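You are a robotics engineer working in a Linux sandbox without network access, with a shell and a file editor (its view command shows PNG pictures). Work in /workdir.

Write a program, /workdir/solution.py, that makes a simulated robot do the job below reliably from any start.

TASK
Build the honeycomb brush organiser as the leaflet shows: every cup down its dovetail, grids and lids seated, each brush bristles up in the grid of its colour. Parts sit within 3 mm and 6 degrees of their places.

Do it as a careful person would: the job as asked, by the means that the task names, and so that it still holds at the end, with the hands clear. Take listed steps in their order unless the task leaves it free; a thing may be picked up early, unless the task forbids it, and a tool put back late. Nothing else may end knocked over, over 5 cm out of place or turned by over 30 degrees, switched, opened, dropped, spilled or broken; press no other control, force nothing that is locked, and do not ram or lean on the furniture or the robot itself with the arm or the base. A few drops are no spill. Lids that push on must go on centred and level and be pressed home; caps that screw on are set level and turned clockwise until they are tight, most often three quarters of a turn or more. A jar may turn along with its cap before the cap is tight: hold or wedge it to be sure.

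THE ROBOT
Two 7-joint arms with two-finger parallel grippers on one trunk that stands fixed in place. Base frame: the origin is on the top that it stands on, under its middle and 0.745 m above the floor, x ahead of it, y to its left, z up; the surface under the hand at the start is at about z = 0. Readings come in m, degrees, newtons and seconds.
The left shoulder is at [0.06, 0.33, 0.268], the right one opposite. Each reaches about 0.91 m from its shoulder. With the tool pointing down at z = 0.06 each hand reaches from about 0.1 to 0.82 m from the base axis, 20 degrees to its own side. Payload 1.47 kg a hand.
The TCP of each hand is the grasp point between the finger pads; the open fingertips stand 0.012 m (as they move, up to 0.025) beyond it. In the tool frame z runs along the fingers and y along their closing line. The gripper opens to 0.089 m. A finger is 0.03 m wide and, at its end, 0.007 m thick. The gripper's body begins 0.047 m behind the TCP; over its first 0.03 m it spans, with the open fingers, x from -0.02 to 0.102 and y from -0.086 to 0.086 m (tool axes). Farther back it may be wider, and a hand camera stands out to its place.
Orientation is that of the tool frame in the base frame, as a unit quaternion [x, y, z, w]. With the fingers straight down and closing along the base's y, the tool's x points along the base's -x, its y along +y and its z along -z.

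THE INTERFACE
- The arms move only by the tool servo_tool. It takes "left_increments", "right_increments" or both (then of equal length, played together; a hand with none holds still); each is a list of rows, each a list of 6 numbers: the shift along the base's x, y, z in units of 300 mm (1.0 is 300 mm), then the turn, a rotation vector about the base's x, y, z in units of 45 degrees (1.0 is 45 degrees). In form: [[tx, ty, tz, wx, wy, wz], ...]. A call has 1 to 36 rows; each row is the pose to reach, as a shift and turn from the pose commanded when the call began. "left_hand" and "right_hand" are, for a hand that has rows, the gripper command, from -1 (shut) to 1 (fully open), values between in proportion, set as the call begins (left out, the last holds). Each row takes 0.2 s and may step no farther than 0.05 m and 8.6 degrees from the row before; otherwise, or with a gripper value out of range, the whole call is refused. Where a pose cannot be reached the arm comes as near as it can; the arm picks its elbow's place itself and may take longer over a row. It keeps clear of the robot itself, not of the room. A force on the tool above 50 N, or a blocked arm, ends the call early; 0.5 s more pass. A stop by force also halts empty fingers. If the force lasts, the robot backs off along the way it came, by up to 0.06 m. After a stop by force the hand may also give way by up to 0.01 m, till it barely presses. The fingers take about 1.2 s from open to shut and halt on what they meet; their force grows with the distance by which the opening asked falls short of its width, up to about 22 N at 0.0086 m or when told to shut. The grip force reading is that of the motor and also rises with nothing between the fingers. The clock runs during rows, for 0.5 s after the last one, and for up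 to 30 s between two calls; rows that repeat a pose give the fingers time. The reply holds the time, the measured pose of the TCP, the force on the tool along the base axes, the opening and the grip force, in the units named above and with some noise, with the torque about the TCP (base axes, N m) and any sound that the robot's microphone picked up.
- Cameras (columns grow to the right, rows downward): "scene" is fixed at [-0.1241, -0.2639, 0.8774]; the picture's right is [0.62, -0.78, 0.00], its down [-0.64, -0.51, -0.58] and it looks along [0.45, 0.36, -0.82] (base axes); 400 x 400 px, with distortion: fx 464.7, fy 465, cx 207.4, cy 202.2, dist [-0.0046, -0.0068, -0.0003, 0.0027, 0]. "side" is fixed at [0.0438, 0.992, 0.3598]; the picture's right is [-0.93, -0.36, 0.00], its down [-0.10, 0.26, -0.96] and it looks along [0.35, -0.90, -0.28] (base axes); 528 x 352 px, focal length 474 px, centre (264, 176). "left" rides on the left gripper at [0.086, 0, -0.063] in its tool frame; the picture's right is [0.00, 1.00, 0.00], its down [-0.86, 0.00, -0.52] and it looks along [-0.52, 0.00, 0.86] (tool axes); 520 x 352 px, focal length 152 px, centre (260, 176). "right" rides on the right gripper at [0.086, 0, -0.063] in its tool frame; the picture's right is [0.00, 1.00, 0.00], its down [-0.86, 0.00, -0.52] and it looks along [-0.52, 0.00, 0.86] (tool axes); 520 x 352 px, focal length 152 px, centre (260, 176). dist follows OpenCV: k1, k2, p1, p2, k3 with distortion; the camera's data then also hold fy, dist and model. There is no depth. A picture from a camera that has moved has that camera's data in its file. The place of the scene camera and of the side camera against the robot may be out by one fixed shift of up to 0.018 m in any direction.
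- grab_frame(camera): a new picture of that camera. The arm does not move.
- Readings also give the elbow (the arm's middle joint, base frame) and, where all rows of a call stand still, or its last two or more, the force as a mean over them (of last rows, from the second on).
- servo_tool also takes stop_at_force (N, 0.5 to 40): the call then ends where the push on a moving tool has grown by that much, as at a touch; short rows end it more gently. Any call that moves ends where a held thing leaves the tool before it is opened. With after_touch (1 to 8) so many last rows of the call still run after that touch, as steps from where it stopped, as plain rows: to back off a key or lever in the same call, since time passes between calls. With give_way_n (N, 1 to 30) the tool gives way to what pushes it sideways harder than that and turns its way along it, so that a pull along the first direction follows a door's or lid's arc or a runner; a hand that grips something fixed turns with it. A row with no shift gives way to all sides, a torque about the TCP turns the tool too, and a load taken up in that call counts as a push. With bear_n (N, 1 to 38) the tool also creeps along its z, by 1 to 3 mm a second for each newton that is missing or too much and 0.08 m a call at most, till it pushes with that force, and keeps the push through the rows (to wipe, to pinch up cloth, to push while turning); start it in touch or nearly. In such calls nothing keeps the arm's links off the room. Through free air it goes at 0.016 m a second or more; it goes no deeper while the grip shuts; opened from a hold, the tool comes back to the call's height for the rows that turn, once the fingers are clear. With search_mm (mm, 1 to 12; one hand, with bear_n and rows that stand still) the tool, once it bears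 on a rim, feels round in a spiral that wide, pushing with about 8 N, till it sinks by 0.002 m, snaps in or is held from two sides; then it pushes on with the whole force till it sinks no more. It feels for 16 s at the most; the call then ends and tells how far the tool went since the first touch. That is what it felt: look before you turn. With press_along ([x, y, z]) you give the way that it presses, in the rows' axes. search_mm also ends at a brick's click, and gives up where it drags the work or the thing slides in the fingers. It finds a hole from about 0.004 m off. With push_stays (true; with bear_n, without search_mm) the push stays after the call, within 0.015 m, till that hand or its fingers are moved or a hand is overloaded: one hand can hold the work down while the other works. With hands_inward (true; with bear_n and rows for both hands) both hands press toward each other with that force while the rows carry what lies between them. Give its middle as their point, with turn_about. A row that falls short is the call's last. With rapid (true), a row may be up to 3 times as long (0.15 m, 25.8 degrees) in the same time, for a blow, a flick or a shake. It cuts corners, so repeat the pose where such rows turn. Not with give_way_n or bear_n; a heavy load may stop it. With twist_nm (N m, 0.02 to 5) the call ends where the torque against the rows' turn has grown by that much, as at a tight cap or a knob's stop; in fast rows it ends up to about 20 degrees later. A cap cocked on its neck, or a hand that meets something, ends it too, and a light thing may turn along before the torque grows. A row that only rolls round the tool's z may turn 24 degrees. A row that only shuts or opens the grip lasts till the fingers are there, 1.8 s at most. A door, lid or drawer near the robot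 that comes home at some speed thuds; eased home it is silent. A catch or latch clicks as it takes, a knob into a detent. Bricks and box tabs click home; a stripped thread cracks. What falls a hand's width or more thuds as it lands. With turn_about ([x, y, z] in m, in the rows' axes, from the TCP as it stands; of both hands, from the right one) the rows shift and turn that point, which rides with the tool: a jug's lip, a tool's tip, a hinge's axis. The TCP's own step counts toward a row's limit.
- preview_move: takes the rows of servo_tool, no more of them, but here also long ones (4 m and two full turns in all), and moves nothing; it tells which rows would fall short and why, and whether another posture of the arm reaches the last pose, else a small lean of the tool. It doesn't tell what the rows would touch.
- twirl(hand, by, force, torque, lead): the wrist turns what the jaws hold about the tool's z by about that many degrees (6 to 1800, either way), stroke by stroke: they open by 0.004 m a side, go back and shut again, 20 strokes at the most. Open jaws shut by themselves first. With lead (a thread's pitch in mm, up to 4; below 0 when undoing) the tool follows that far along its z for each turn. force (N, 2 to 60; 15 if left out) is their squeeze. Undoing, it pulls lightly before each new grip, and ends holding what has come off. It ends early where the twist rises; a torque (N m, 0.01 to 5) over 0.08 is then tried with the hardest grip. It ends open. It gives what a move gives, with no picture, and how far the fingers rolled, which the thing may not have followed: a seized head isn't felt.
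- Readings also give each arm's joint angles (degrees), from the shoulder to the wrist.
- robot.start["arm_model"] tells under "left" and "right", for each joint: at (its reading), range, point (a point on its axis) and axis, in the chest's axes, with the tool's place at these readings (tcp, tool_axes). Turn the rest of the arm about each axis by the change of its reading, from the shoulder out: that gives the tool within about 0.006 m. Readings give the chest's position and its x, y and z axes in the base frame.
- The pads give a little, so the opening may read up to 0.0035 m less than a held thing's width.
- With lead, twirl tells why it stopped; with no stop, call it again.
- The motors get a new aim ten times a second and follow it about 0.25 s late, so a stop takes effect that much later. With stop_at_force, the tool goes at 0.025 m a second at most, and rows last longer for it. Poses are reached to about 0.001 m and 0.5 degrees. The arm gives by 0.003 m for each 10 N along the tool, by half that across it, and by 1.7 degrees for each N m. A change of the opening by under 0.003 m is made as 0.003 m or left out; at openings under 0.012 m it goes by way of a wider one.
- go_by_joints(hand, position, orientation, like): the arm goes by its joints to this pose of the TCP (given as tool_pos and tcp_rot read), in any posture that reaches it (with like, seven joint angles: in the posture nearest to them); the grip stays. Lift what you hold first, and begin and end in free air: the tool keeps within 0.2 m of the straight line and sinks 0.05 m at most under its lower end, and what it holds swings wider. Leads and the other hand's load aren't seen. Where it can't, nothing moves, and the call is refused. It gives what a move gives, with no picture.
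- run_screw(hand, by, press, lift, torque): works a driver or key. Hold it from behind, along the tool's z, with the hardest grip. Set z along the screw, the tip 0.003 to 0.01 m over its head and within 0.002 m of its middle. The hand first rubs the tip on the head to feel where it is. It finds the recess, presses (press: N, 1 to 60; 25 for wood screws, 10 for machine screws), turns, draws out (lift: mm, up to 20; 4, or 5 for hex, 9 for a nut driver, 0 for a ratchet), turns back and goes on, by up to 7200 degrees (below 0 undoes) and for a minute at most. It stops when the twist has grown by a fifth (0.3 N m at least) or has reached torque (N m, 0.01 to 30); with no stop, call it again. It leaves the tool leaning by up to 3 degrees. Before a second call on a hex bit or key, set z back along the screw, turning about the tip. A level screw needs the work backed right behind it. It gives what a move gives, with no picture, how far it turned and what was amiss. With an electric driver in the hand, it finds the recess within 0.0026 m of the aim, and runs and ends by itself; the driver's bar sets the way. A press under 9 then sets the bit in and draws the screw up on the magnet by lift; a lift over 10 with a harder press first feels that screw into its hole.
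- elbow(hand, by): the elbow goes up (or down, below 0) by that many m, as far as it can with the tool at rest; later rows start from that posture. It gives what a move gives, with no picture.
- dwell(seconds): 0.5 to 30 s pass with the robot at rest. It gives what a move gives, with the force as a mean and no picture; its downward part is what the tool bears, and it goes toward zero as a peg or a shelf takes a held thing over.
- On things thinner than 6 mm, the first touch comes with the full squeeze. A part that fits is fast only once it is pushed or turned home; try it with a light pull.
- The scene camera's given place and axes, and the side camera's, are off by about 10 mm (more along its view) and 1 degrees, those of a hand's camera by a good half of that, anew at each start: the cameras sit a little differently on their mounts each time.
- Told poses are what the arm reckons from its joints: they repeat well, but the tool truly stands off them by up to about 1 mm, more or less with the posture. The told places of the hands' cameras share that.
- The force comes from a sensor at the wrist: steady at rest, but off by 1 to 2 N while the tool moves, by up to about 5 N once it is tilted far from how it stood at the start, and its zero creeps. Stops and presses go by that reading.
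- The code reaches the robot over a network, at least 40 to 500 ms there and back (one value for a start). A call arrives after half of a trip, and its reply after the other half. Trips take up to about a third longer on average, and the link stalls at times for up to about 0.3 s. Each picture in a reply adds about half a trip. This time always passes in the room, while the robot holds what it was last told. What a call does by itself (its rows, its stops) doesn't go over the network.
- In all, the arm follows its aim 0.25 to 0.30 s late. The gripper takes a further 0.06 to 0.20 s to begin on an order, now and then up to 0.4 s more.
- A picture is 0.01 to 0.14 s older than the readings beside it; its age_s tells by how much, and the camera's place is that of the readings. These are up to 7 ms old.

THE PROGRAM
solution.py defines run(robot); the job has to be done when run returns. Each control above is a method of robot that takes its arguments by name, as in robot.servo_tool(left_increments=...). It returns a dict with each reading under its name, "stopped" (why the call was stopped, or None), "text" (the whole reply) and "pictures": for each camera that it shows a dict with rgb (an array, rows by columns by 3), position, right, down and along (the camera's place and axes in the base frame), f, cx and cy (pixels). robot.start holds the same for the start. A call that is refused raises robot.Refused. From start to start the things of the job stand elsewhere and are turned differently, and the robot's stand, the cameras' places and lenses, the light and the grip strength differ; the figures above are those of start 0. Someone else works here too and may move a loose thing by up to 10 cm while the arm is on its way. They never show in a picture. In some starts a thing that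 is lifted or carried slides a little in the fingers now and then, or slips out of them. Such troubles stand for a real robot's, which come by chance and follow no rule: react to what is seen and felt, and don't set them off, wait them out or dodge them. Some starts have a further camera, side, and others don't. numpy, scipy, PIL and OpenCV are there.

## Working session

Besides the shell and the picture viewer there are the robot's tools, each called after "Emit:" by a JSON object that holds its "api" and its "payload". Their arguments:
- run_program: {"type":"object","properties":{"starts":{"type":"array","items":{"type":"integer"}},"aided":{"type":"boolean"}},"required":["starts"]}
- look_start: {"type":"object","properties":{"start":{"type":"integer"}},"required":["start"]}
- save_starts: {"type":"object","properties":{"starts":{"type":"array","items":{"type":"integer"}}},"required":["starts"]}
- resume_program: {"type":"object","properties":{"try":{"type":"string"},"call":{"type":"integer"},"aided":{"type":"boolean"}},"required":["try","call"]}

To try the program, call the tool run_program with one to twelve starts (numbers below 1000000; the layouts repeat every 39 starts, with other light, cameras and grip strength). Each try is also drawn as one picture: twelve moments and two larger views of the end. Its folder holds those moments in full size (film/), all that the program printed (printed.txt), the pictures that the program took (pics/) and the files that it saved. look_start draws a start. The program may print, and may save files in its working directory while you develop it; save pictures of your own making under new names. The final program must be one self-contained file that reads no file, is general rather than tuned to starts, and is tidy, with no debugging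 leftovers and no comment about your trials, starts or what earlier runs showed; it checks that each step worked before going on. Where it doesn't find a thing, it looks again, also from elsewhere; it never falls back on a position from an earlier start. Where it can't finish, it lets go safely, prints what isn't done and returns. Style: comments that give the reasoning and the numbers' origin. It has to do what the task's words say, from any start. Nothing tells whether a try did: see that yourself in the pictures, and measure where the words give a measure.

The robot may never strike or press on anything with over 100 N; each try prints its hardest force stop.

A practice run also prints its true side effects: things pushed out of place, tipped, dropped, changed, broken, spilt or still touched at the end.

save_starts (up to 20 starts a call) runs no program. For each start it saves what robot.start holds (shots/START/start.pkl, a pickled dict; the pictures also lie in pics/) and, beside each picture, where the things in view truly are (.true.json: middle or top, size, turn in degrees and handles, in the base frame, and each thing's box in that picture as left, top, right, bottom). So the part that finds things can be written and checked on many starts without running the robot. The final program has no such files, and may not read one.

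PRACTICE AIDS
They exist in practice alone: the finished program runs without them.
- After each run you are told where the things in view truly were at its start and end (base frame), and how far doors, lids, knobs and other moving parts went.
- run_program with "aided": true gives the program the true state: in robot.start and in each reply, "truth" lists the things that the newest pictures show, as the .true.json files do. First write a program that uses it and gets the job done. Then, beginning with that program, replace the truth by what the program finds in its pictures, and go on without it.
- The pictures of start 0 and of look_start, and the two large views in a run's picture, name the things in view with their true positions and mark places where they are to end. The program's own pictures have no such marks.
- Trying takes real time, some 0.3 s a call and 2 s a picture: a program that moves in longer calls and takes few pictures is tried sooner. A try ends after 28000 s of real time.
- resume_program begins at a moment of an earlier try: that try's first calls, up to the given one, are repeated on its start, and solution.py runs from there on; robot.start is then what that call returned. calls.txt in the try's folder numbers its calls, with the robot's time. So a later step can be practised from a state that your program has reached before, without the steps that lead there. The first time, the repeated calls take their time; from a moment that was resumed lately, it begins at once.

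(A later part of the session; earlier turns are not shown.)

```bash
cd /workdir; grep -E "PICK|seated\?|entry|lower" runs/033_start35069/log.txt | cut -c1-150 | sed -n 1,50p; sed -n '/def push_home/,/def in_the_way/p' src/h_job.py | grep -v '#DEV$'; sed -n 8,66p src/h_job.py
```

```text
160 PICK tall (0.400 0.308 0.007 y-68 t1) left grasp (-0.003 -0.002 0.092 y30 t0) cost 0.0 0.0 0.0  to (0.411 0.097 0.012 y146 t0)
185 entry [0. 0. 0.] d(-1.1 -0.3 0.6|-0.0 0.1 0.3) [ 0.  -0.1 -0.6]
189 lower 5 d(0.4 0.3 0.7|0.2 -0.0 0.0) [0.2 1.6 0.4]
193 seated? tall 0.69 75 d(-0.4 -0.0 -0.2|0.3 0.9 0.4) home 0.65 d(0.2 -0.2 -0.0|0.0 0.0 0.3)
193 PICK tall (0.308 0.299 0.008 y-157 t0) left grasp (-0.003 -0.002 0.092 y30 t0) cost 0.0 0.3 0.3  to (0.414 0.150 0.012 y-153 t0)
217 entry [0. 0. 0.] d(0.3 0.2 0.6|0.0 -0.0 -0.2) [ 0.2  0.  -0.4]
220 lower 5 d(-0.9 0.3 18.8|0.1 0.0 0.3) [-0.9 -0.8 -0.5]
222 lower 12 d(-0.4 0.3 2.7|0.1 0.3 0.1) [-0.7 -0.1  0.6]
226 seated? tall 0.66 69 d(-0.3 0.7 -0.8|0.1 0.4 -0.5) home 0.63 d(-0.0 0.4 -0.0|0.0 -0.0 -0.4)
235 PICK medium (0.346 0.384 0.009 y92 t0) left grasp (-0.003 -0.002 0.070 y30 t0) cost 0.0 0.0 0.3  to (0.370 0.179 0.012 y-93 t0)
259 entry [0. 0. 0.] d(0.3 0.4 0.1|0.1 0.1 0.3) [ 0.1 -0.2 -0.4]
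263 lower 5 d(-1.0 0.4 0.6|-0.1 0.0 -0.2) [-2.3 -1.9  1.3]
267 seated? medium 0.56 53 d(-1.5 0.6 -1.5|-0.3 0.5 -0.4) home 0.57 d(-0.2 0.8 0.0|0.0 -0.0 -0.1)
267 PICK medium (0.273 0.389 0.009 y179 t0) left grasp (-0.008 0.005 0.067 y-30 t15) cost 0.2 0.0 0.3  to (0.364 0.074 0.012 y86 t0)
293 entry [ 0. -0.  0.] d(0.3 0.3 -0.0|-0.3 0.3 -0.1) [ 0.2  0.1 -0.4]
297 lower 5 d(0.9 0.0 1.5|-0.2 0.2 -0.1) [0.1 0.3 0.8]
302 seated? medium 0.73 72 d(0.4 0.2 1.1|-0.2 -0.6 -0.2) home 0.70 d(-0.1 0.0 0.0|-0.0 -0.0 -0.6)
302 PICK low (0.434 0.402 0.006 y114 t16) left grasp (-0.003 0.002 0.059 y-30 t0) cost 0.3 0.0 0.3  to (0.319 0.103 0.012 y26 t0)
325 entry [ 0. -0.  0.] d(-0.5 -0.0 -0.0|-0.2 -0.3 0.4) [ 0.   0.  -0.4]
329 lower 5 d(-0.3 -0.6 -0.1|-0.2 -0.3 0.4) [-0.6  0.   0.6]
333 seated? low 0.50 49 d(0.2 -0.7 -1.5|-0.2 0.4 0.4) home 0.49 d(0.9 -0.3 -0.0|0.0 0.0 -0.1)
333 PICK low (0.220 0.501 0.008 y-145 t16) left grasp (-0.008 -0.005 0.056 y-150 t15) cost 0.8 0.2 1.0  to (0.323 0.156 0.032 y-34 t0)
359 entry [-0.  0.  0.] d(0.2 0.2 0.2|-0.1 -0.0 0.0) [ 0.1  0.2 -0.4]
362 lower 5 d(0.2 -0.0 0.1|-0.1 -0.1 0.0) [ 0.4 -0.6 -0.2]
366 seated? low 0.61 77 d(0.0 -0.2 0.7|-0.3 -1.1 0.4) home 0.57 d(-0.1 -0.2 -0.0|-0.0 -0.0 0.2)
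366 PICK lid (0.249 -0.094 0.007 y31 t1) left grasp (0.000 -0.000 0.039 y-90 t0) cost 0.0 0.0 0.4  to (0.321 0.103 0.051 y86 t0)
394 entry [0. 0. 0.] d(0.7 -0.1 0.2|-0.2 0.2 0.4) [-0.1  0.  -0.2]
396 lower 5 d(1.2 -0.6 -0.1|-0.2 0.1 0.4) [-0.1  0.1  0.9]
397 lower 12 d(1.2 -0.6 -0.2|-0.3 0.1 0.4) [-1.1  0.3  6.1]
403 seated? lid 0.74 41 d(1.1 0.1 -0.2|-0.1 -1.0 0.1) home 0.72 d(1.5 0.1 0.0|-0.0 -0.0 0.1)
403 PICK purple grid (0.317 -0.123 0.007 y31 t1) left grasp (0.000 0.000 0.039 y-30 t0) cost 0.0 0.3 0.3  to (0.411 0.097 0.095 y27 t0)
430 entry [0. 0. 0.] d(0.3 0.2 -0.3|-0.1 0.3 -0.1) [ 0.  -0.1 -0.3]
432 lower 5 d(-0.1 -0.1 0.7|0.1 -0.1 -0.1) [0.  0.1 0.4]
433 lower 12 d(0.4 -0.5 0.4|0.1 -0.3 -0.1) [-0.9  1.5  7. ]
439 seated? purple grid 0.65 68 d(0.7 -0.1 -0.1|-0.7 1.0 0.3) home 0.66 d(0.7 -0.2 -0.0|0.0 0.0 0.1)
439 PICK black grid (0.385 -0.097 0.007 y31 t0) left grasp (0.000 0.000 0.039 y-30 t0) cost 0.0 0.2 0.3  to (0.414 0.150 0.095 y26 t0)
462 entry [0. 0. 0.] d(-0.3 -0.5 0.1|-0.1 0.0 0.1) [ 0.   0.  -0.3]
464 lower 5 d(0.0 -0.3 0.2|-0.1 0.0 0.1) [-0.1  0.2  0.6]
465 lower 12 d(-0.1 -0.7 -0.0|-0.1 -0.2 0.1) [-0.1  0.6  5.1]
472 seated? black grid 0.68 67 d(0.8 -0.1 0.0|0.4 0.0 -1.0) home 0.68 d(0.8 -0.1 -0.0|0.0 -0.0 -0.6)
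472 PICK lid (0.250 -0.174 0.007 y31 t1) left grasp (0.000 -0.000 0.039 y-120 t0) cost 0.0 0.0 0.3  to (0.369 0.180 0.073 y86 t0)
499 entry [0. 0. 0.] d(-0.3 -0.2 0.8|-0.1 -0.1 -0.1) [-0.1  0.1 -0.3]
500 lower 5 d(0.4 0.2 4.8|0.2 -0.1 0.2) [-0.5 -0.4  0.2]
502 lower 12 d(0.1 -0.4 -1.2|-0.0 0.0 0.2) [-1.6 -0.2  4.6]
507 seated? lid 0.60 43 d(1.4 -0.7 -0.2|-0.3 1.1 -0.6) home 0.59 d(1.6 -0.6 0.0|-0.0 0.0 -0.2)
507 PICK lid (0.251 -0.254 0.007 y151 t1) left grasp (-0.006 -0.000 0.042 y180 t15) cost 0.5 0.0 0.3  to (0.364 0.074 0.073 y-154 t0)
533 entry [0. 0. 0.] d(0.2 0.0 0.1|-0.1 -0.2 -0.3) [-0.2 -0.1 -0.6]
534 lower 5 d(0.6 -0.4 0.6|-0.1 -0.2 -0.3) [-0.1  0.3 -0.1]
535 lower 12 d(1.0 -0.5 0.4|-0.1 -0.1 -0.3) [-1.8  1.4  6.1]
541 seated? lid 0.57 40 d(0.1 -0.4 -0.3|-0.0 0.7 -0.3) home 0.57 d(0.1 -0.3 -0.0|0.0 0.0 0.1)
    def push_home(self, arm, slot, seat):
        """Lower a cup or cover until it bears, with the tool about at seat. False if it does not enter."""
        def short():
            return arm.tool[2, 3] - seat[2, 3]

        def height():
            return (arm.tool @ inverse(arm.grasp.tool))[2, 3] - slot.pose[2, 3]

        def guided():
            """A cup with its whole rail in the dovetail slides home by itself, however it binds in the hand."""
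            return slot.kind in CUPS and height() < HUB_TOP - PLATE_TOP - RAIL_TOP + 0.003

        def lower(force, **options):
            arm.probe(lifted(arm.aim, seat[2, 3] - beyond - arm.aim[2, 3]), force, **options)

        # One camera judges heights to 3 mm. So aim that far past the seat, unless the part is to be let go above it.
        beyond = 0.003 * (height() - short() < 0.005)
        lower(TOUCH)
        if height() > slot.depth - 0.003:
            lower(2 * TOUCH)        # enough for a chamfer to push a cup along its play
        if height() > slot.depth - 0.003:
            return False
        # What has entered and rubs is pushed harder, the hand yielding sideways so that it does not bind.
        if short() > 0.0015 or slot.kind in COVERS:
            lower(12, give_way_n=2)
        if short() > 0.003 and not guided():
            lower(25, give_way_n=2)
        if short() > 0.0045 and slot.kind in COVERS:     # it has only dipped in on one side
            return False
        if short() > 0.0045 and not guided() or np.linalg.norm((arm.tool - seat)[:2, 3]) > 0.005:
            raise Setback("the %s does not go down into its place" % slot.kind)
        return True

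    def lower_brush(self, arm, slot, seat):
        """Lower a brush onto the cup's floor. False if it lands on the grid instead."""
        def lower(height, *touch, **options):
            arm.probe(lifted(arm.aim, seat[2, 3] + height - arm.aim[2, 3]), *touch, **options)
            return arm.tool[2, 3] - seat[2, 3] - height < 0.004

        # A stop takes 0.25 s. At 8 mm a second the push stays so light that the brush does not pivot in the fingers.
        if not lower(slot.depth - 0.009, 3, 0.008):
            return False
        if not (lower(0.003, TOUCH) or lower(0.003, 2 * TOUCH, give_way_n=1.5)):
            raise Setback("the %s does not go down into its place" % slot.kind)
        lower(-0.002, 2.5, 0.005)       # a brush that drops the last millimetre may come to lean
        return True

    def is_seated(self, thing, slot, views):
        """Measure a part against its place. Once in, its fit holds it within 1.5 mm, and the pictures add up to 2.5 mm."""
        others, brush = self.world.bodies(thing), thing.kind in BRUSHES
        # It lies anywhere between where it was let go and its seat.
        fall = thing.pose[2, 3] - slot.pose[2, 3]
        free = max((refine(thing.shape, lifted(thing.pose, -drop), views, others, (2, 2, 3, 3, 3, 0.01 if brush else 3))
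                    for drop in np.linspace(fall, 0, int(abs(fall) / 0.004) + 1)), key=lambda fit: fit.support)
        home = slot.settle(views, others)
        angle = tilt_of(free.pose) if brush else gap_between(like_turn(free.pose, slot.pose, slot.period), slot.pose)[1]
        near = slot.distance(free.pose) < 0.004 and angle < 5
        # A fit that strays counts only if it is clearly the better. Thin brushes, which hide each other, bear least.
        seated = max(home.support, free.support) > PLAUSIBLE - 0.1 * brush and (near or home.support > free.support - 0.06)
        if seated and thing.kind in CUPS:   # it has to be mouth up, and a rail that shows on an outer side is not in the dovetail
            rail = sum(rail_votes(thing.kind, home.pose, view, others) for view in views)
            mouth = sum(mouth_vote(thing.kind, home.pose, view, others) for view in views)
            seated = rail[2:5].max() < SURE and mouth > -SURE / 2
        if seated or free.support > PLAUSIBLE:
            thing.pose = (home if seated else free).pose
        return seated

    # The order of work.
    def in_the_way(self, slot):

    def __init__(self, kind, base, offset, period):
        self.kind, self.base, self.offset, self.period = kind, base, offset, period
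        self.thing = None

    @property
    def pose(self):
        return self.base.thing.pose @ self.offset

    @property
    def depth(self):
        """How far a part goes down from where it would land if it missed."""
        if self.kind in BRUSHES:
            return LID_TOP - self.offset[2, 3]
        return HUB_TOP - PLATE_TOP if self.kind in CUPS else PLUG

    def targets(self):
        """The part's equal poses, each with its cost. The last cup's neighbours leave the fingers no
        room to take it all the way: it is let go with its rail wholly in the dovetail."""
        if self.kind in CUPS:
            return [(self.pose, 0)] + [(lifted(self.pose, lift), 1 + 100 * lift) for lift in (0.014, 0.017, 0.020)]
        return [(self.pose @ spin(z=turn), 0) for turn in range(0, 360, self.period)]

    def feelers(self, outward, ahead, misses):
        """The offsets at which to try for the opening, given the ways out from the hub and toward the camera."""
        if self.kind in CUPS:       # not farther out, where the rail would pass its slot by
            way, steps = outward, [(0, 0), (-1.8, 0), (0, 1.8), (0, -1.8)]
        elif self.kind in COVERS:   # a plug finds its way from 1.2 mm off; a picture errs most along the line of sight
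            way, steps = ahead, [(0, 0), (-1.7, 0), (1.7, 0), (-3.4, 0), (3.4, 0)]
            steps += itertools.product((-0.9, 0.9, -2.6, 2.6), (-1.5, 1.5))
        else:                       # a hole takes a tip from 3.3 mm off; after a first miss, the tip is measured again
            way, steps = ahead, [(0, 0), (3.5, 0), (-3.5, 0), (0, 3.5), (0, -3.5)][:5 if misses else 1]
        return [(heading(bearing(way)) * along + heading(bearing(way) + 90) * across) / 1000 for along, across in steps]

    def distance(self, place):
        """How far the middle of a part at place is from where it belongs."""
        middle = UP * SHAPES[self.kind].middle[2]
        return np.linalg.norm(apply(place, middle) - apply(self.pose, middle))

    def settle(self, views, others):
        """Fit a part within the play that it has in this place. From a single start, the fit might
        take the inner edge of a cup's 2.5 mm wall for the outer."""
        shape, lean = SHAPES[self.kind], 1 if self.kind in BRUSHES else 0.01
        starts = [self.pose @ shift(*aside) for aside in [(0, 0), *polygon(0.002, 4)]]
        fits = [refine(shape, start, views, others, (1, 1, 0.01, lean, lean, 1.5), NARROW) for start in starts]
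        fits = [fit for fit in fits if self.distance(fit.pose) < 0.004] or [judge(shape, self.pose, views, others)]
        return max(fits, key=lambda fit: fit.support - 15 * self.distance(fit.pose))    # the nearer, in a near tie

    def seat(self, thing):
        self.thing, thing.slot = thing, self

    def vacate(self):
        self.thing.slot, self.thing = None, None


def leaflet_steps(stand):
    """The leaflet's steps, each a list of slots. Angles are about the hub: 0 is to the right, 90 the back."""
    root = Slot("stand", None, None, 60)
    root.seat(stand)
```

```bash
cd /workdir; grep -vE " travel | sight | rail \[|  free " runs/033_start477127/log.txt | cut -c1-150 | awk '/entry/{n++; if(n>1) next} /lower/{if(n>1) next} !/entry|lower/{n=0} {print}' | awk '$1>515 || /Setback|slipped/' | grep -vE "hub|grip|down d" | sed -n 7,130p; cat tools/show.py; sed -n 1,71p tools/lib.py
```

```text
Setback: the low does not find its way in.
517 held low d(0.5 -0.2 -0.5|0.3 1.0 -0.2) 
519 held low d(-0.8 0.1 0.1|-0.0 -2.2 -0.1) 
520 held low d(-0.6 0.1 -0.0|-0.2 -2.0 0.1) 
524 entry [ 0. -0.  0.] d(-0.5 0.3 -0.0|0.1 -0.2 0.2) [ 0.5 -0.4 -0.4]
526 lower 5 d(-0.6 -0.1 60.7|0.2 -0.1 0.1) [ 0.5 -0.3 -0.2]
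527 lower 10 d(-0.4 0.2 60.5|-0.1 -0.0 -0.0) [ 0.7 -0.4 -0.6]
Setback: the low does not find its way in.
548 held low d(-1.1 0.1 -0.1|-0.1 -2.0 -0.0) 
550 held low d(-0.8 0.2 -0.3|-0.1 -1.8 0.1) 
554 entry [ 0. -0.  0.] d(-0.2 0.6 -0.2|-0.0 -0.2 0.0) [ 0.6 -0.6 -0.5]
556 lower 5 d(-0.3 0.3 60.9|-0.2 -0.2 0.0) [ 0.5 -0.3 -0.4]
557 lower 10 d(-0.6 -0.2 60.4|-0.1 -0.1 0.0) [-0.5 -0.4 -0.4]
Setback: the low does not find its way in.
578 held low d(-1.1 0.1 -0.3|-0.0 -1.5 -0.0) 
580 held low d(-0.7 0.0 -0.4|-0.0 -1.1 -0.1) 
584 entry [ 0. -0.  0.] d(-0.3 -0.3 -0.3|-0.3 -0.3 -0.2) [ 0.6 -0.2 -0.4]
585 lower 5 d(-0.8 -0.3 60.5|-0.3 -0.2 -0.2) [ 0.1 -0.3 -0.2]
586 lower 10 d(-0.5 -1.1 60.4|-0.2 0.0 -0.2) [ 0.4 -1.1 -0.1]
Setback: the low does not find its way in.
607 put down low (0.468 0.578 0.000 y45 t0)
614 held low d(-1.3 -0.3 -0.7|0.2 -1.7 -0.1) 
624 PICK low (0.471 0.578 -0.000 y46 t1) left grasp (-0.003 -0.002 0.059 y30 t0) cost 0.3 0.0 0.4  to (0.327 0.250 0.012 y-56 t0)
640 held low d(-3.1 0.3 -0.4|0.1 -0.7 0.2) 
642 slid
642 held low d(-5.3 0.8 -1.3|-0.1 -3.5 0.1) 
643 held low d(0.5 -0.2 -0.6|0.4 0.1 -0.1) 
647 entry [-0.  0.  0.] d(-0.4 0.2 0.2|-0.1 0.5 -0.1) [-2.3  0.  -0.2]
648 lower 5 d(-0.1 0.4 57.6|0.3 0.7 0.0) [-1.3  1.5  0.5]
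649 lower 10 d(-0.1 0.2 56.1|0.3 0.5 0.0) [-2.2  2.5  1.8]
650 lower 12 d(-0.2 0.5 56.1|0.1 0.2 -0.1) [-0.5  0.2 -0.1]
654 lower 25 d(-2.0 -0.1 1.8|-0.1 0.2 -0.3) [-6.8  1.  13.7]
660 seated? low 0.53 52 d(-1.3 0.1 -5.5|0.3 -3.2 -1.4) home 0.47 d(0.9 -0.2 -0.0|-0.0 0.0 0.1)
660 rail after [0, -1, -2, -2, 0, -2] mouth 12
660 PICK lid (0.250 0.004 0.007 y30 t2) left grasp (0.000 -0.000 0.039 y-90 t0) cost 0.0 0.0 0.4  to (0.327 0.249 0.051 y65 t0)
678 slid
678 held lid d(-4.3 0.7 -0.4|0.1 1.3 0.0) 
678 base 0.53 36 d(-0.5 0.4 0.0|0.0 -0.0 0.3) 
680 held lid d(0.2 0.1 -0.2|0.1 0.0 0.0) 
680 base 0.65 25 d(-0.3 -0.0 0.0|0.0 0.0 -0.1) 
684 entry [0. 0. 0.] d(-0.3 -0.2 -0.1|0.2 0.2 -0.3) [-1.6 -0.1  0. ]
685 lower 5 d(-0.7 0.2 7.8|0.3 0.0 -0.2) [-0.1 -0.1 -0.1]
686 lower 10 d(-0.7 0.1 7.4|0.3 0.0 -0.2) [0.  0.3 0.4]
696 seated? lid 0.57 40 d(1.3 0.2 -0.3|-0.8 0.9 -0.6) home 0.57 d(1.6 -0.1 0.0|-0.0 0.0 -0.3)
696 PICK purple grid (0.318 -0.026 0.007 y150 t1) left grasp (0.000 -0.000 0.039 y-150 t0) cost 0.0 0.3 0.3  to (0.386 0.163 0.095 y124 t0)
713 slid
713 held purple grid d(-3.9 0.7 -0.4|0.0 1.3 -4.4) 
713 whole 0.47 207 d(1.2 0.5 -0.0|-0.0 -0.0 0.0)
713 base 0.67 53 d(2.1 0.5 0.0|-0.0 -0.0 1.9) 
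714 held purple grid d(-0.2 0.2 -0.2|0.1 -0.5 -1.4) 
714 whole 0.49 175 d(0.3 0.3 0.0|-0.0 -0.0 -0.0)
714 base 0.60 45 d(-0.2 0.3 0.0|-0.0 0.0 -0.6) 
716 held purple grid d(-0.2 0.2 -0.0|0.2 -0.5 -1.1) 
716 whole 0.51 176 d(0.4 0.1 0.0|-0.0 -0.0 0.0)
716 base 0.60 47 d(-0.1 -0.3 0.0|-0.0 -0.0 0.6) 
721 entry [0. 0. 0.] d(0.1 0.9 0.1|-0.0 0.2 0.3) [ 0.1  0.  -0.3]
722 lower 5 d(0.3 0.8 10.4|0.1 0.3 0.3) [ 0.4 -0.1  0.2]
723 lower 10 d(0.8 0.1 10.1|0.1 0.2 0.2) [ 0.8 -0.3  0.5]
777 whole 0.52 185 d(0.6 0.2 0.0|-0.0 -0.0 0.0)
777 seated? purple grid 0.68 64 d(0.7 -0.7 0.1|0.2 0.2 1.7) home 0.68 d(0.7 -0.6 0.0|0.0 0.0 0.9)
777 PICK black grid (0.393 0.058 0.004 y88 t11) left grasp (-0.006 -0.003 0.042 y-150 t15) cost 0.5 0.0 0.3  to (0.409 0.210 0.095 y124 t0)
793 slid
793 held black grid d(-5.7 0.8 -0.3|-0.1 -2.0 3.2) 
793 whole 0.51 235 d(0.4 0.6 0.0|-0.0 -0.0 0.0)
793 base 0.69 70 d(0.8 1.5 0.0|0.0 -0.0 1.4) 
794 held black grid d(0.1 0.1 -0.1|0.1 0.1 0.1) 
794 whole 0.59 211 d(-0.0 0.3 0.0|-0.0 -0.0 -0.0)
794 base 0.68 56 d(-0.1 -0.1 0.0|0.0 -0.0 0.4) 
799 entry [0. 0. 0.] d(-0.1 -0.1 1.0|0.3 -0.2 0.2) [ 1.2  0.3 -0.5]
800 lower 5 d(0.3 -0.4 8.7|0.3 -0.2 0.2) [1.1 0.3 0.4]
802 lower 10 d(0.7 -0.1 8.6|0.1 -0.3 0.1) [1.2 0.1 0.7]
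823 whole 0.62 224 d(0.3 0.1 -0.0|0.0 -0.0 -0.0)
823 seated? black grid 0.57 53 d(-2.0 1.0 -2.5|1.0 1.4 -0.1) home 0.56 d(0.2 -0.1 -0.0|-0.0 -0.0 -0.1)
823 PICK lid (0.250 -0.076 0.008 y-30 t2) left grasp (0.000 0.000 0.039 y-30 t0) cost 0.0 0.0 0.3  to (0.334 0.159 0.073 y5 t0)
   STOP 646 go_by_joints stopped (left hand): the held thing left the tool; the commanded pose is now the measured one
   SOUND 646 heard: thud
Setback: the left hand has lost its part.
The part has slipped out of the fingers.
851 world stand(0.357 0.206 0.000 y-115 t0); leaflet(0.487 0.127 0.001 y6 t30); black brush(0.365 -0.158 0.008 y7 t1); black brush(0.365 -0.068 0.009 
851 PICK lid (0.250 -0.156 0.009 y150 t2) left grasp (-0.000 -0.000 0.039 y150 t0) cost 0.0 0.0 0.3  to (0.334 0.159 0.073 y-175 t0)
869 slid
869 held lid d(-4.5 0.8 0.5|-0.1 1.7 -0.3) 
869 base 0.55 48 d(2.1 -1.9 -0.0|0.0 -0.0 0.9) 
Setback: the part or its place has shifted.
873 held lid d(-0.2 0.0 -0.3|-0.0 -0.8 0.2) 
873 whole 0.58 215 d(0.1 0.2 -0.0|-0.0 -0.0 0.0)
873 base 0.49 56 d(0.4 -0.1 0.0|-0.0 0.0 0.7) 
875 held lid d(0.0 0.0 -0.1|0.0 -0.3 -0.1) 
875 whole 0.58 212 d(0.1 0.4 -0.0|0.0 -0.0 0.0)
875 base 0.55 45 d(-0.0 0.3 0.0|-0.0 -0.0 -0.5) 
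880 entry [ 0. -0.  0.] d(0.2 0.4 -0.1|-0.0 -0.1 0.2) [ 0.5  0.5 -0.1]
881 lower 5 d(0.6 -0.1 10.3|0.0 -0.2 0.2) [1.  1.1 0.1]
883 lower 10 d(0.6 0.5 7.7|-0.1 0.0 0.1) [ 0.6  1.3 -0.4]
906 whole 0.58 246 d(0.1 -0.1 -0.0|-0.0 -0.0 0.0)
906 seated? lid 0.63 49 d(0.8 -0.4 -0.2|1.7 -1.7 1.0) home 0.61 d(0.5 -0.5 0.0|0.0 -0.0 0.8)
906 PICK lid (0.295 -0.026 0.008 y39 t2) left grasp (0.000 -0.000 0.039 y-120 t0) cost 0.0 0.0 0.3  to (0.379 0.252 0.073 y64 t0)
921 slid
921 held lid d(-4.5 0.7 1.0|-0.2 1.2 0.0) 
921 base 0.64 37 d(1.0 0.5 0.0|0.0 -0.0 0.3) 
923 held lid d(-0.1 0.0 -0.1|-0.2 0.0 5.1) 
923 base 0.69 26 d(-0.8 0.3 -0.0|-0.0 0.0 0.2) 
925 held lid d(-0.2 0.1 -0.1|-0.1 -0.2 5.3) 
925 base 0.73 24 d(0.1 -0.1 -0.0|0.0 -0.0 0.0) 
Setback: something is in the way of the lid.
930 slid
930 held lid d(3.8 0.2 -1.1|0.4 11.1 6.0) 
930 base 0.63 36 d(0.3 0.1 -0.0|-0.0 0.0 -0.3) 
Setback: the part or its place has shifted.
934 held lid d(-0.2 0.1 0.1|-0.0 -0.3 1.1) 
934 base 0.68 44 d(-0.6 0.0 0.0|-0.0 -0.0 0.3) 
936 slid
936 held lid d(1.7 0.4 5.4|0.0 0.0 2.0) 
936 whole 0.58 359 d(-0.1 0.1 -0.0|-0.0 -0.0 -0.0)
936 base 0.58 20 d(-0.3 0.4 0.0|0.0 -0.0 0.3) 
938 held lid d(0.1 -0.0 -0.0|0.1 0.1 -0.1) 
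938 whole 0.61 356 d(0.0 0.2 0.0|-0.0 -0.0 -0.0)
938 base 0.66 25 d(0.1 -0.1 -0.0|-0.0 0.0 -0.1) 
942 entry [0. 0. 0.] d(-0.6 0.2 -0.4|-0.3 -0.1 -0.2) [0.  2.6 0.4]
943 lower 5 d(-0.9 -0.3 7.1|-0.4 -0.1 -0.2) [-0.5  0.5 -0.3]
945 lower 10 d(-0.0 -0.3 1.9|-0.3 0.1 -0.1) [-0.4  0.7  0.9]
946 lower 12 d(0.1 -0.4 1.8|-0.1 0.4 -0.1) [-0.2  0.6  1.3]
950 whole 0.56 356 d(-0.1 -0.2 0.0|-0.0 -0.0 -0.0)
950 seated? lid 0.75 40 d(0.8 -0.7 -0.7|-0.2 -0.2 -1.5) home 0.73 d(1.3 -1.1 -0.0|-0.0 -0.0 -0.4)
950 PICK purple brush (0.408 -0.066 0.009 y-2 t0) left grasp (-0.000 0.019 0.130 y90 t35) cost 0.0 0.0 0.1  to (0.400 0.171 0.015 y-8 t0)
import sys,pickle,numpy as np
def load(d):
    out=[]
    with open(d+'/calls.pkl','rb') as f:
        while True:
            try: out.append(pickle.load(f))
            except EOFError: break
    return out
if __name__=='__main__':
    np.set_printoptions(precision=3,suppress=True,linewidth=200)
    C=load(sys.argv[1]); a,b=(int(sys.argv[2]),int(sys.argv[3])) if len(sys.argv)>3 else (0,len(C))
    for i,(n,k,r) in list(enumerate(C))[a:b]:
        if n=='grab_frame': print(i,n,k); continue
        kk={x:(np.round(v,3).tolist() if x in('position',) else np.round(v).astype(int).tolist() if x=='like' else (len(v),np.round(np.array(v[-1])*([300]*3+[45]*3),1).tolist()) if 'increments' in x else v) for x,v in k.items() if x!='orientation'}
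        h=k.get('hand') or ('left' if 'left_increments' in k else 'right')
        if 'refused' in r: print(i,n,kk,'REFUSED',r['refused'][:200]); continue
        if h+'_tool_pos' not in r: print(i,n,kk,r.get('text','')[:200]); continue
        print(i,n,kk,'| t',r.get('time'),np.array(r[h+'_tool_pos']),'q',np.round(r[h+'_joint angles']).astype(int).tolist(),'F',r[h+'_wrist_force'],'gap',r[h+'_finger_gap'],(r.get('stopped') or '')[:60])
import sys,glob,pickle,json,numpy as np,os
sys.path.insert(0,'/workdir/tools')
np.set_printoptions(precision=3,suppress=True,linewidth=200)
from show import load
for _f in sorted(glob.glob('/workdir/src/*.py')):
    exec(compile(open(_f).read(),_f,'exec'),globals())
class Fake:
    class Refused(Exception): pass
    def __init__(s,start): s.start=start
def replay(d):
    C=load(d); rb=Fake(C[0][2]); A={n:Arm(rb,n) for n in('left','right')}; V=[]
    for i,(n,k,r) in enumerate(C):
        if 'left_tool_pos' in r:
            for a in A.values(): a.take(r)
        for c,p in (r.get('pictures') or {}).items():
            if c in A: v=View(p,A[c]); v.n=i; V.append(v)
    return C,A,V
def ray(v,px):
    c=v.camera; return c[:3,3],c[:3,:3]@np.array([*((np.array(px)-v.centre)/v.focal),1])
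def tri(obs):
    M=np.zeros((3,3));b=np.zeros(3)
    for o,d in obs:
        d=d/np.linalg.norm(d);P=np.eye(3)-np.outer(d,d);M+=P;b+=P@o
    return np.linalg.solve(M,b)
def montage(ims,out,nc=3,s=1):
    ims=[cv2.resize(np.ascontiguousarray(i),None,fx=s,fy=s,interpolation=cv2.INTER_CUBIC) if s!=1 else i for i in ims]
    H=max(i.shape[0] for i in ims);W=max(i.shape[1] for i in ims)
    ims=[cv2.copyMakeBorder(i,0,H-i.shape[0],0,W-i.shape[1],0) for i in ims]
    nc=min(nc,len(ims))
    while len(ims)%nc: ims.append(ims[0]*0)
    cv2.imwrite(out,np.vstack([np.hstack(ims[k:k+nc]) for k in range(0,len(ims),nc)])[...,::-1])
def truth(start):
    return start['truth']
def draw(v,items,s=2,others=()):
    im=cv2.resize(v.rgb,None,fx=s,fy=s,interpolation=cv2.INTER_CUBIC)
    for k,(shape,T) in enumerate(items):
        m=v.visible_edges(shape,T,[o for o in items if o[1] is not T]+list(others))
        px=(v.pixels(apply(inverse(v.camera)@T,m[:,:3]))+.5)*s-.5
        for p in px: cv2.circle(im,(int(p[0]*16),int(p[1]*16)),12,((255,0,0),(0,200,255),(255,255,0),(0,255,0))[k%4],-1,cv2.LINE_AA,4)
    return im
def survey(s,d=None,verbose=False):
    C,A,V=replay(d or f'runs/006_start{s}')
    S=np.array([t for t in C[0][2]['truth'] if 'stand' in t['name']][0]['centre'])*[1,1,0]
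    stand=None
    for a in A.values():
        sg=[]
        for v in V:
            if v.arm is a and np.linalg.norm((v.camera[:3,3]-S)[:2])<.2:
                f=find_stand([v],S,.02)
                if f: sg.append((v,f.pose))
        first=stand is None
        if first: stand=upright(np.mean([p[:3,3] for _,p in sg],0)*[1,1,0],yaw_of(sg[0][1]))
        f=calibrate(a,sg,stand,10 if first else .7)
        if verbose: print(s,a.name,len(sg),'sup %.2f'%f.support,(f.pose[:3,3]-S)*1000,a.camera_error[:3,3]*1000,rotvec_of(a.camera_error))
        if first: stand=f.pose
    return C,A,V,stand
NAMES={'tall':'tall','medium':'medium','low':'low','lid':'lid','black brush grid':'black grid','purple brush grid':'purple grid','black eye':'black brush','purple cheek':'purple brush','stand':'stand'}
def kind_of(t): return [v for k,v in NAMES.items() if k in t['name']][0]
def compare(W,tr,verbose=True):
    bad=0
    for t in tr:
        k=kind_of(t); c=[th for th in W.of_kind(k)]
        if not c: print('   MISSING',k); bad+=1; continue
        def cen(th): return apply(th.pose,(.003 if k in CUPS else 0,0,th.shape.middle[2]))
        th=min(c,key=lambda th:np.linalg.norm(cen(th)-t['centre'])); e=(cen(th)-t['centre'])*1000
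        per={'lid':60,'stand':60}.get(k,120 if 'grid' in k else 360)
        dy=wrap(bearing(th.pose[:3,0])-t['yaw']-(180 if k in CUPS else 0),per) if k not in BRUSHES else 0
        flag=np.linalg.norm(e)>2.5 or abs(dy)>4 or abs(tilt_of(th.pose)-t['tilt'])>3
        bad+=flag
        if flag or verbose: print('  ','!!' if flag else '  ',k,e.round(1),'yaw %.0f tilt %.0f/%d'%(dy,tilt_of(th.pose),t['tilt']),th.votes.round(0) if k in CUPS else '')
    return bad
```

```bash
cd /workdir; for d in runs/03[013]_*; do [ -f $d/film.png ] || continue; echo "$d $(grep 'calibrated left' $d/log.txt | head -1 | cut -d' ' -f4,5,11-) | held-x $(grep -A12 -E '^[0-9]+ grip 0.05' $d/log.txt | grep -E 'held (tall|medium|low)|grip' | awk '/grip/{f=1;next} f{gsub(/d\(/,"",$4); printf "%s ", $4; f=0}') | feels $(grep -c ' entry ' $d/log.txt)"; done | cut -c6-220
```

```text
030_start62 8 0.69 d(4.2 4.7 4.2|0.5 -0.4 -0.4) | held-x -2.2 -1.1 -14.9 -1.0 -0.9 1.0  | feels 18
031_start110 7 0.80 d(5.8 0.1 1.8|0.0 -0.2 0.0) | held-x 0.1 -0.4 -0.2 -0.5 -0.2 -0.3  | feels 18
031_start121 6 0.82 d(3.3 -4.1 -9.2|0.1 0.7 -0.2) | held-x 0.4 -0.0 -0.4 -0.4 0.7 -0.2  | feels 18
031_start126 6 0.66 d(3.4 6.3 -2.3|0.5 0.1 0.1) | held-x -0.5 0.7 -2.8 -1.7 -0.1 -0.0 -3.3  | feels 20
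031_start128 8 0.79 d(-1.3 5.0 11.0|-0.3 0.4 0.4) | held-x -0.7 1.2 -0.7 0.1 -2.5 -0.3 -2.8  | feels 18
031_start139 8 0.80 d(-3.3 3.1 4.9|-0.2 -0.5 -0.0) | held-x 0.5 0.3 0.1 0.8 0.3 -0.8  | feels 18
031_start142 8 0.84 d(1.1 6.1 -5.2|0.7 -0.5 0.4) | held-x -1.4 0.6 -0.0 -0.0 -0.3 -0.6  | feels 18
031_start182 6 0.77 d(-6.0 -4.7 -6.3|0.0 0.4 0.7) | held-x -0.2 -0.8 -0.1 0.5 -0.3 0.2  | feels 18
031_start80 8 0.80 d(2.9 -0.7 2.4|0.3 -0.9 0.1) | held-x 0.6 0.3 -0.2 -0.7 0.3 -0.0  | feels 18
031_start94 8 0.70 d(0.6 -0.2 3.6|0.6 0.5 -0.1) | held-x -2.3 -0.1 0.0 -0.7 1.5 -0.2 -0.8  | feels 18
031_start98 8 0.76 d(6.4 0.9 -9.5|-0.1 -0.4 0.0) | held-x -0.5 -2.6 0.6 -0.6 0.3 -0.2  | feels 18
033_start100896 8 0.80 d(2.7 -2.8 1.3|0.0 -0.3 0.7) | held-x -0.7 -1.2 0.1 1.4 -0.5 -0.2  | feels 18
033_start17627 7 0.82 d(3.5 0.1 -10.2|0.3 -0.8 -0.6) | held-x -1.1 -0.5 -0.2 -0.5 -1.7 0.1  | feels 19
033_start35069 7 0.74 d(-3.4 -0.2 2.4|0.3 0.8 0.0) | held-x -3.1 -1.9 0.5 -0.7 -0.1 -0.4  | feels 23
033_start362148 8 0.83 d(1.4 3.3 -5.5|0.6 -0.3 -0.2) | held-x -0.2 -0.2 -0.0 -0.4 -1.6 -0.5  | feels 20
033_start477127 6 0.76 d(4.3 10.0 -12.1|-0.3 0.2 -0.0) | held-x -4.7 -3.1 -1.9 -2.8 -3.8 -3.5 -3.1 -0.0  | feels 74
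033_start516377 6 0.72 d(4.2 7.2 0.4|-0.4 -0.4 -0.2) | held-x -1.7 -0.7 -1.2 -0.6 -0.9 -1.6  | feels 18
033_start628570 8 0.78 d(-1.4 -0.9 -11.0|0.2 -0.5 0.1) | held-x -0.2 -0.5 -1.0 0.5 -0.6 -0.2  | feels 20
033_start642588 8 0.68 d(3.7 -4.2 10.0|-0.5 0.1 -0.3) | held-x -4.4 -1.1 0.6 -0.1 5.4 -0.4  | feels 18
033_start76313 8 0.80 d(-0.2 3.0 -4.7|-0.5 0.2 -0.4) | held-x 0.4 -0.1 0.1 -0.3 -0.7 -0.5  | feels 18
033_start777032 8 0.83 d(-5.7 4.3 -2.8|0.4 -0.2 0.3) | held-x 0.1 0.2 -0.5 0.1 -0.6 0.2  | feels 18
```

```bash
cd /workdir && ls && ls src tools && wc -l src/*.py && cat build.sh && ls runs | tail -15
```

```text
__pycache__
build.sh
pics
py
runs
shots
solution.py
src
src_bak_020
src_bak_021
src_bak_022
src_bak_023
src_bak_024
src_bak_027
src_bak_029
src_bak_030
src_bak_031
start0
tools
v
src:
a_geometry.py
b_shapes.py
c_vision.py
d_arm.py
e_finding.py
f_world.py
g_planner.py
h_job.py

tools:
at.py
b3.py
base.py
brief.sh
bundle.py
dry.py
dryall.sh
ed.py
ends.py
eng.py
est.py
final_032.py
hb.py
held.py
lib.py
m1.py
m2.py
m3.py
m4.py
mc.py
rec.py
refind.py
rel.py
seq.py
show.py
snap.py
sol017.py
tilts.py
trace.py
up.py
vp.py
x_reach.py
x_room.py
x_survey.py
   114 src/a_geometry.py
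   313 src/b_shapes.py
   283 src/c_vision.py
   175 src/d_arm.py
   359 src/e_finding.py
   206 src/f_world.py
   424 src/g_planner.py
   722 src/h_job.py
  2596 total
#!/bin/bash
# build.sh [final]
cd /workdir
if [ "$1" = final ]; then cat src/*.py | grep -v '#DEV$' > solution.py; else cat src/*.py tools/rec.py > solution.py; fi
python -m py_compile solution.py && wc -l solution.py
032_start461290
032_start462402
032_start590949
032_start76313
032_start89652
033_start100896
033_start17627
033_start35069
033_start362148
033_start477127
033_start516377
033_start628570
033_start642588
033_start76313
033_start777032
```

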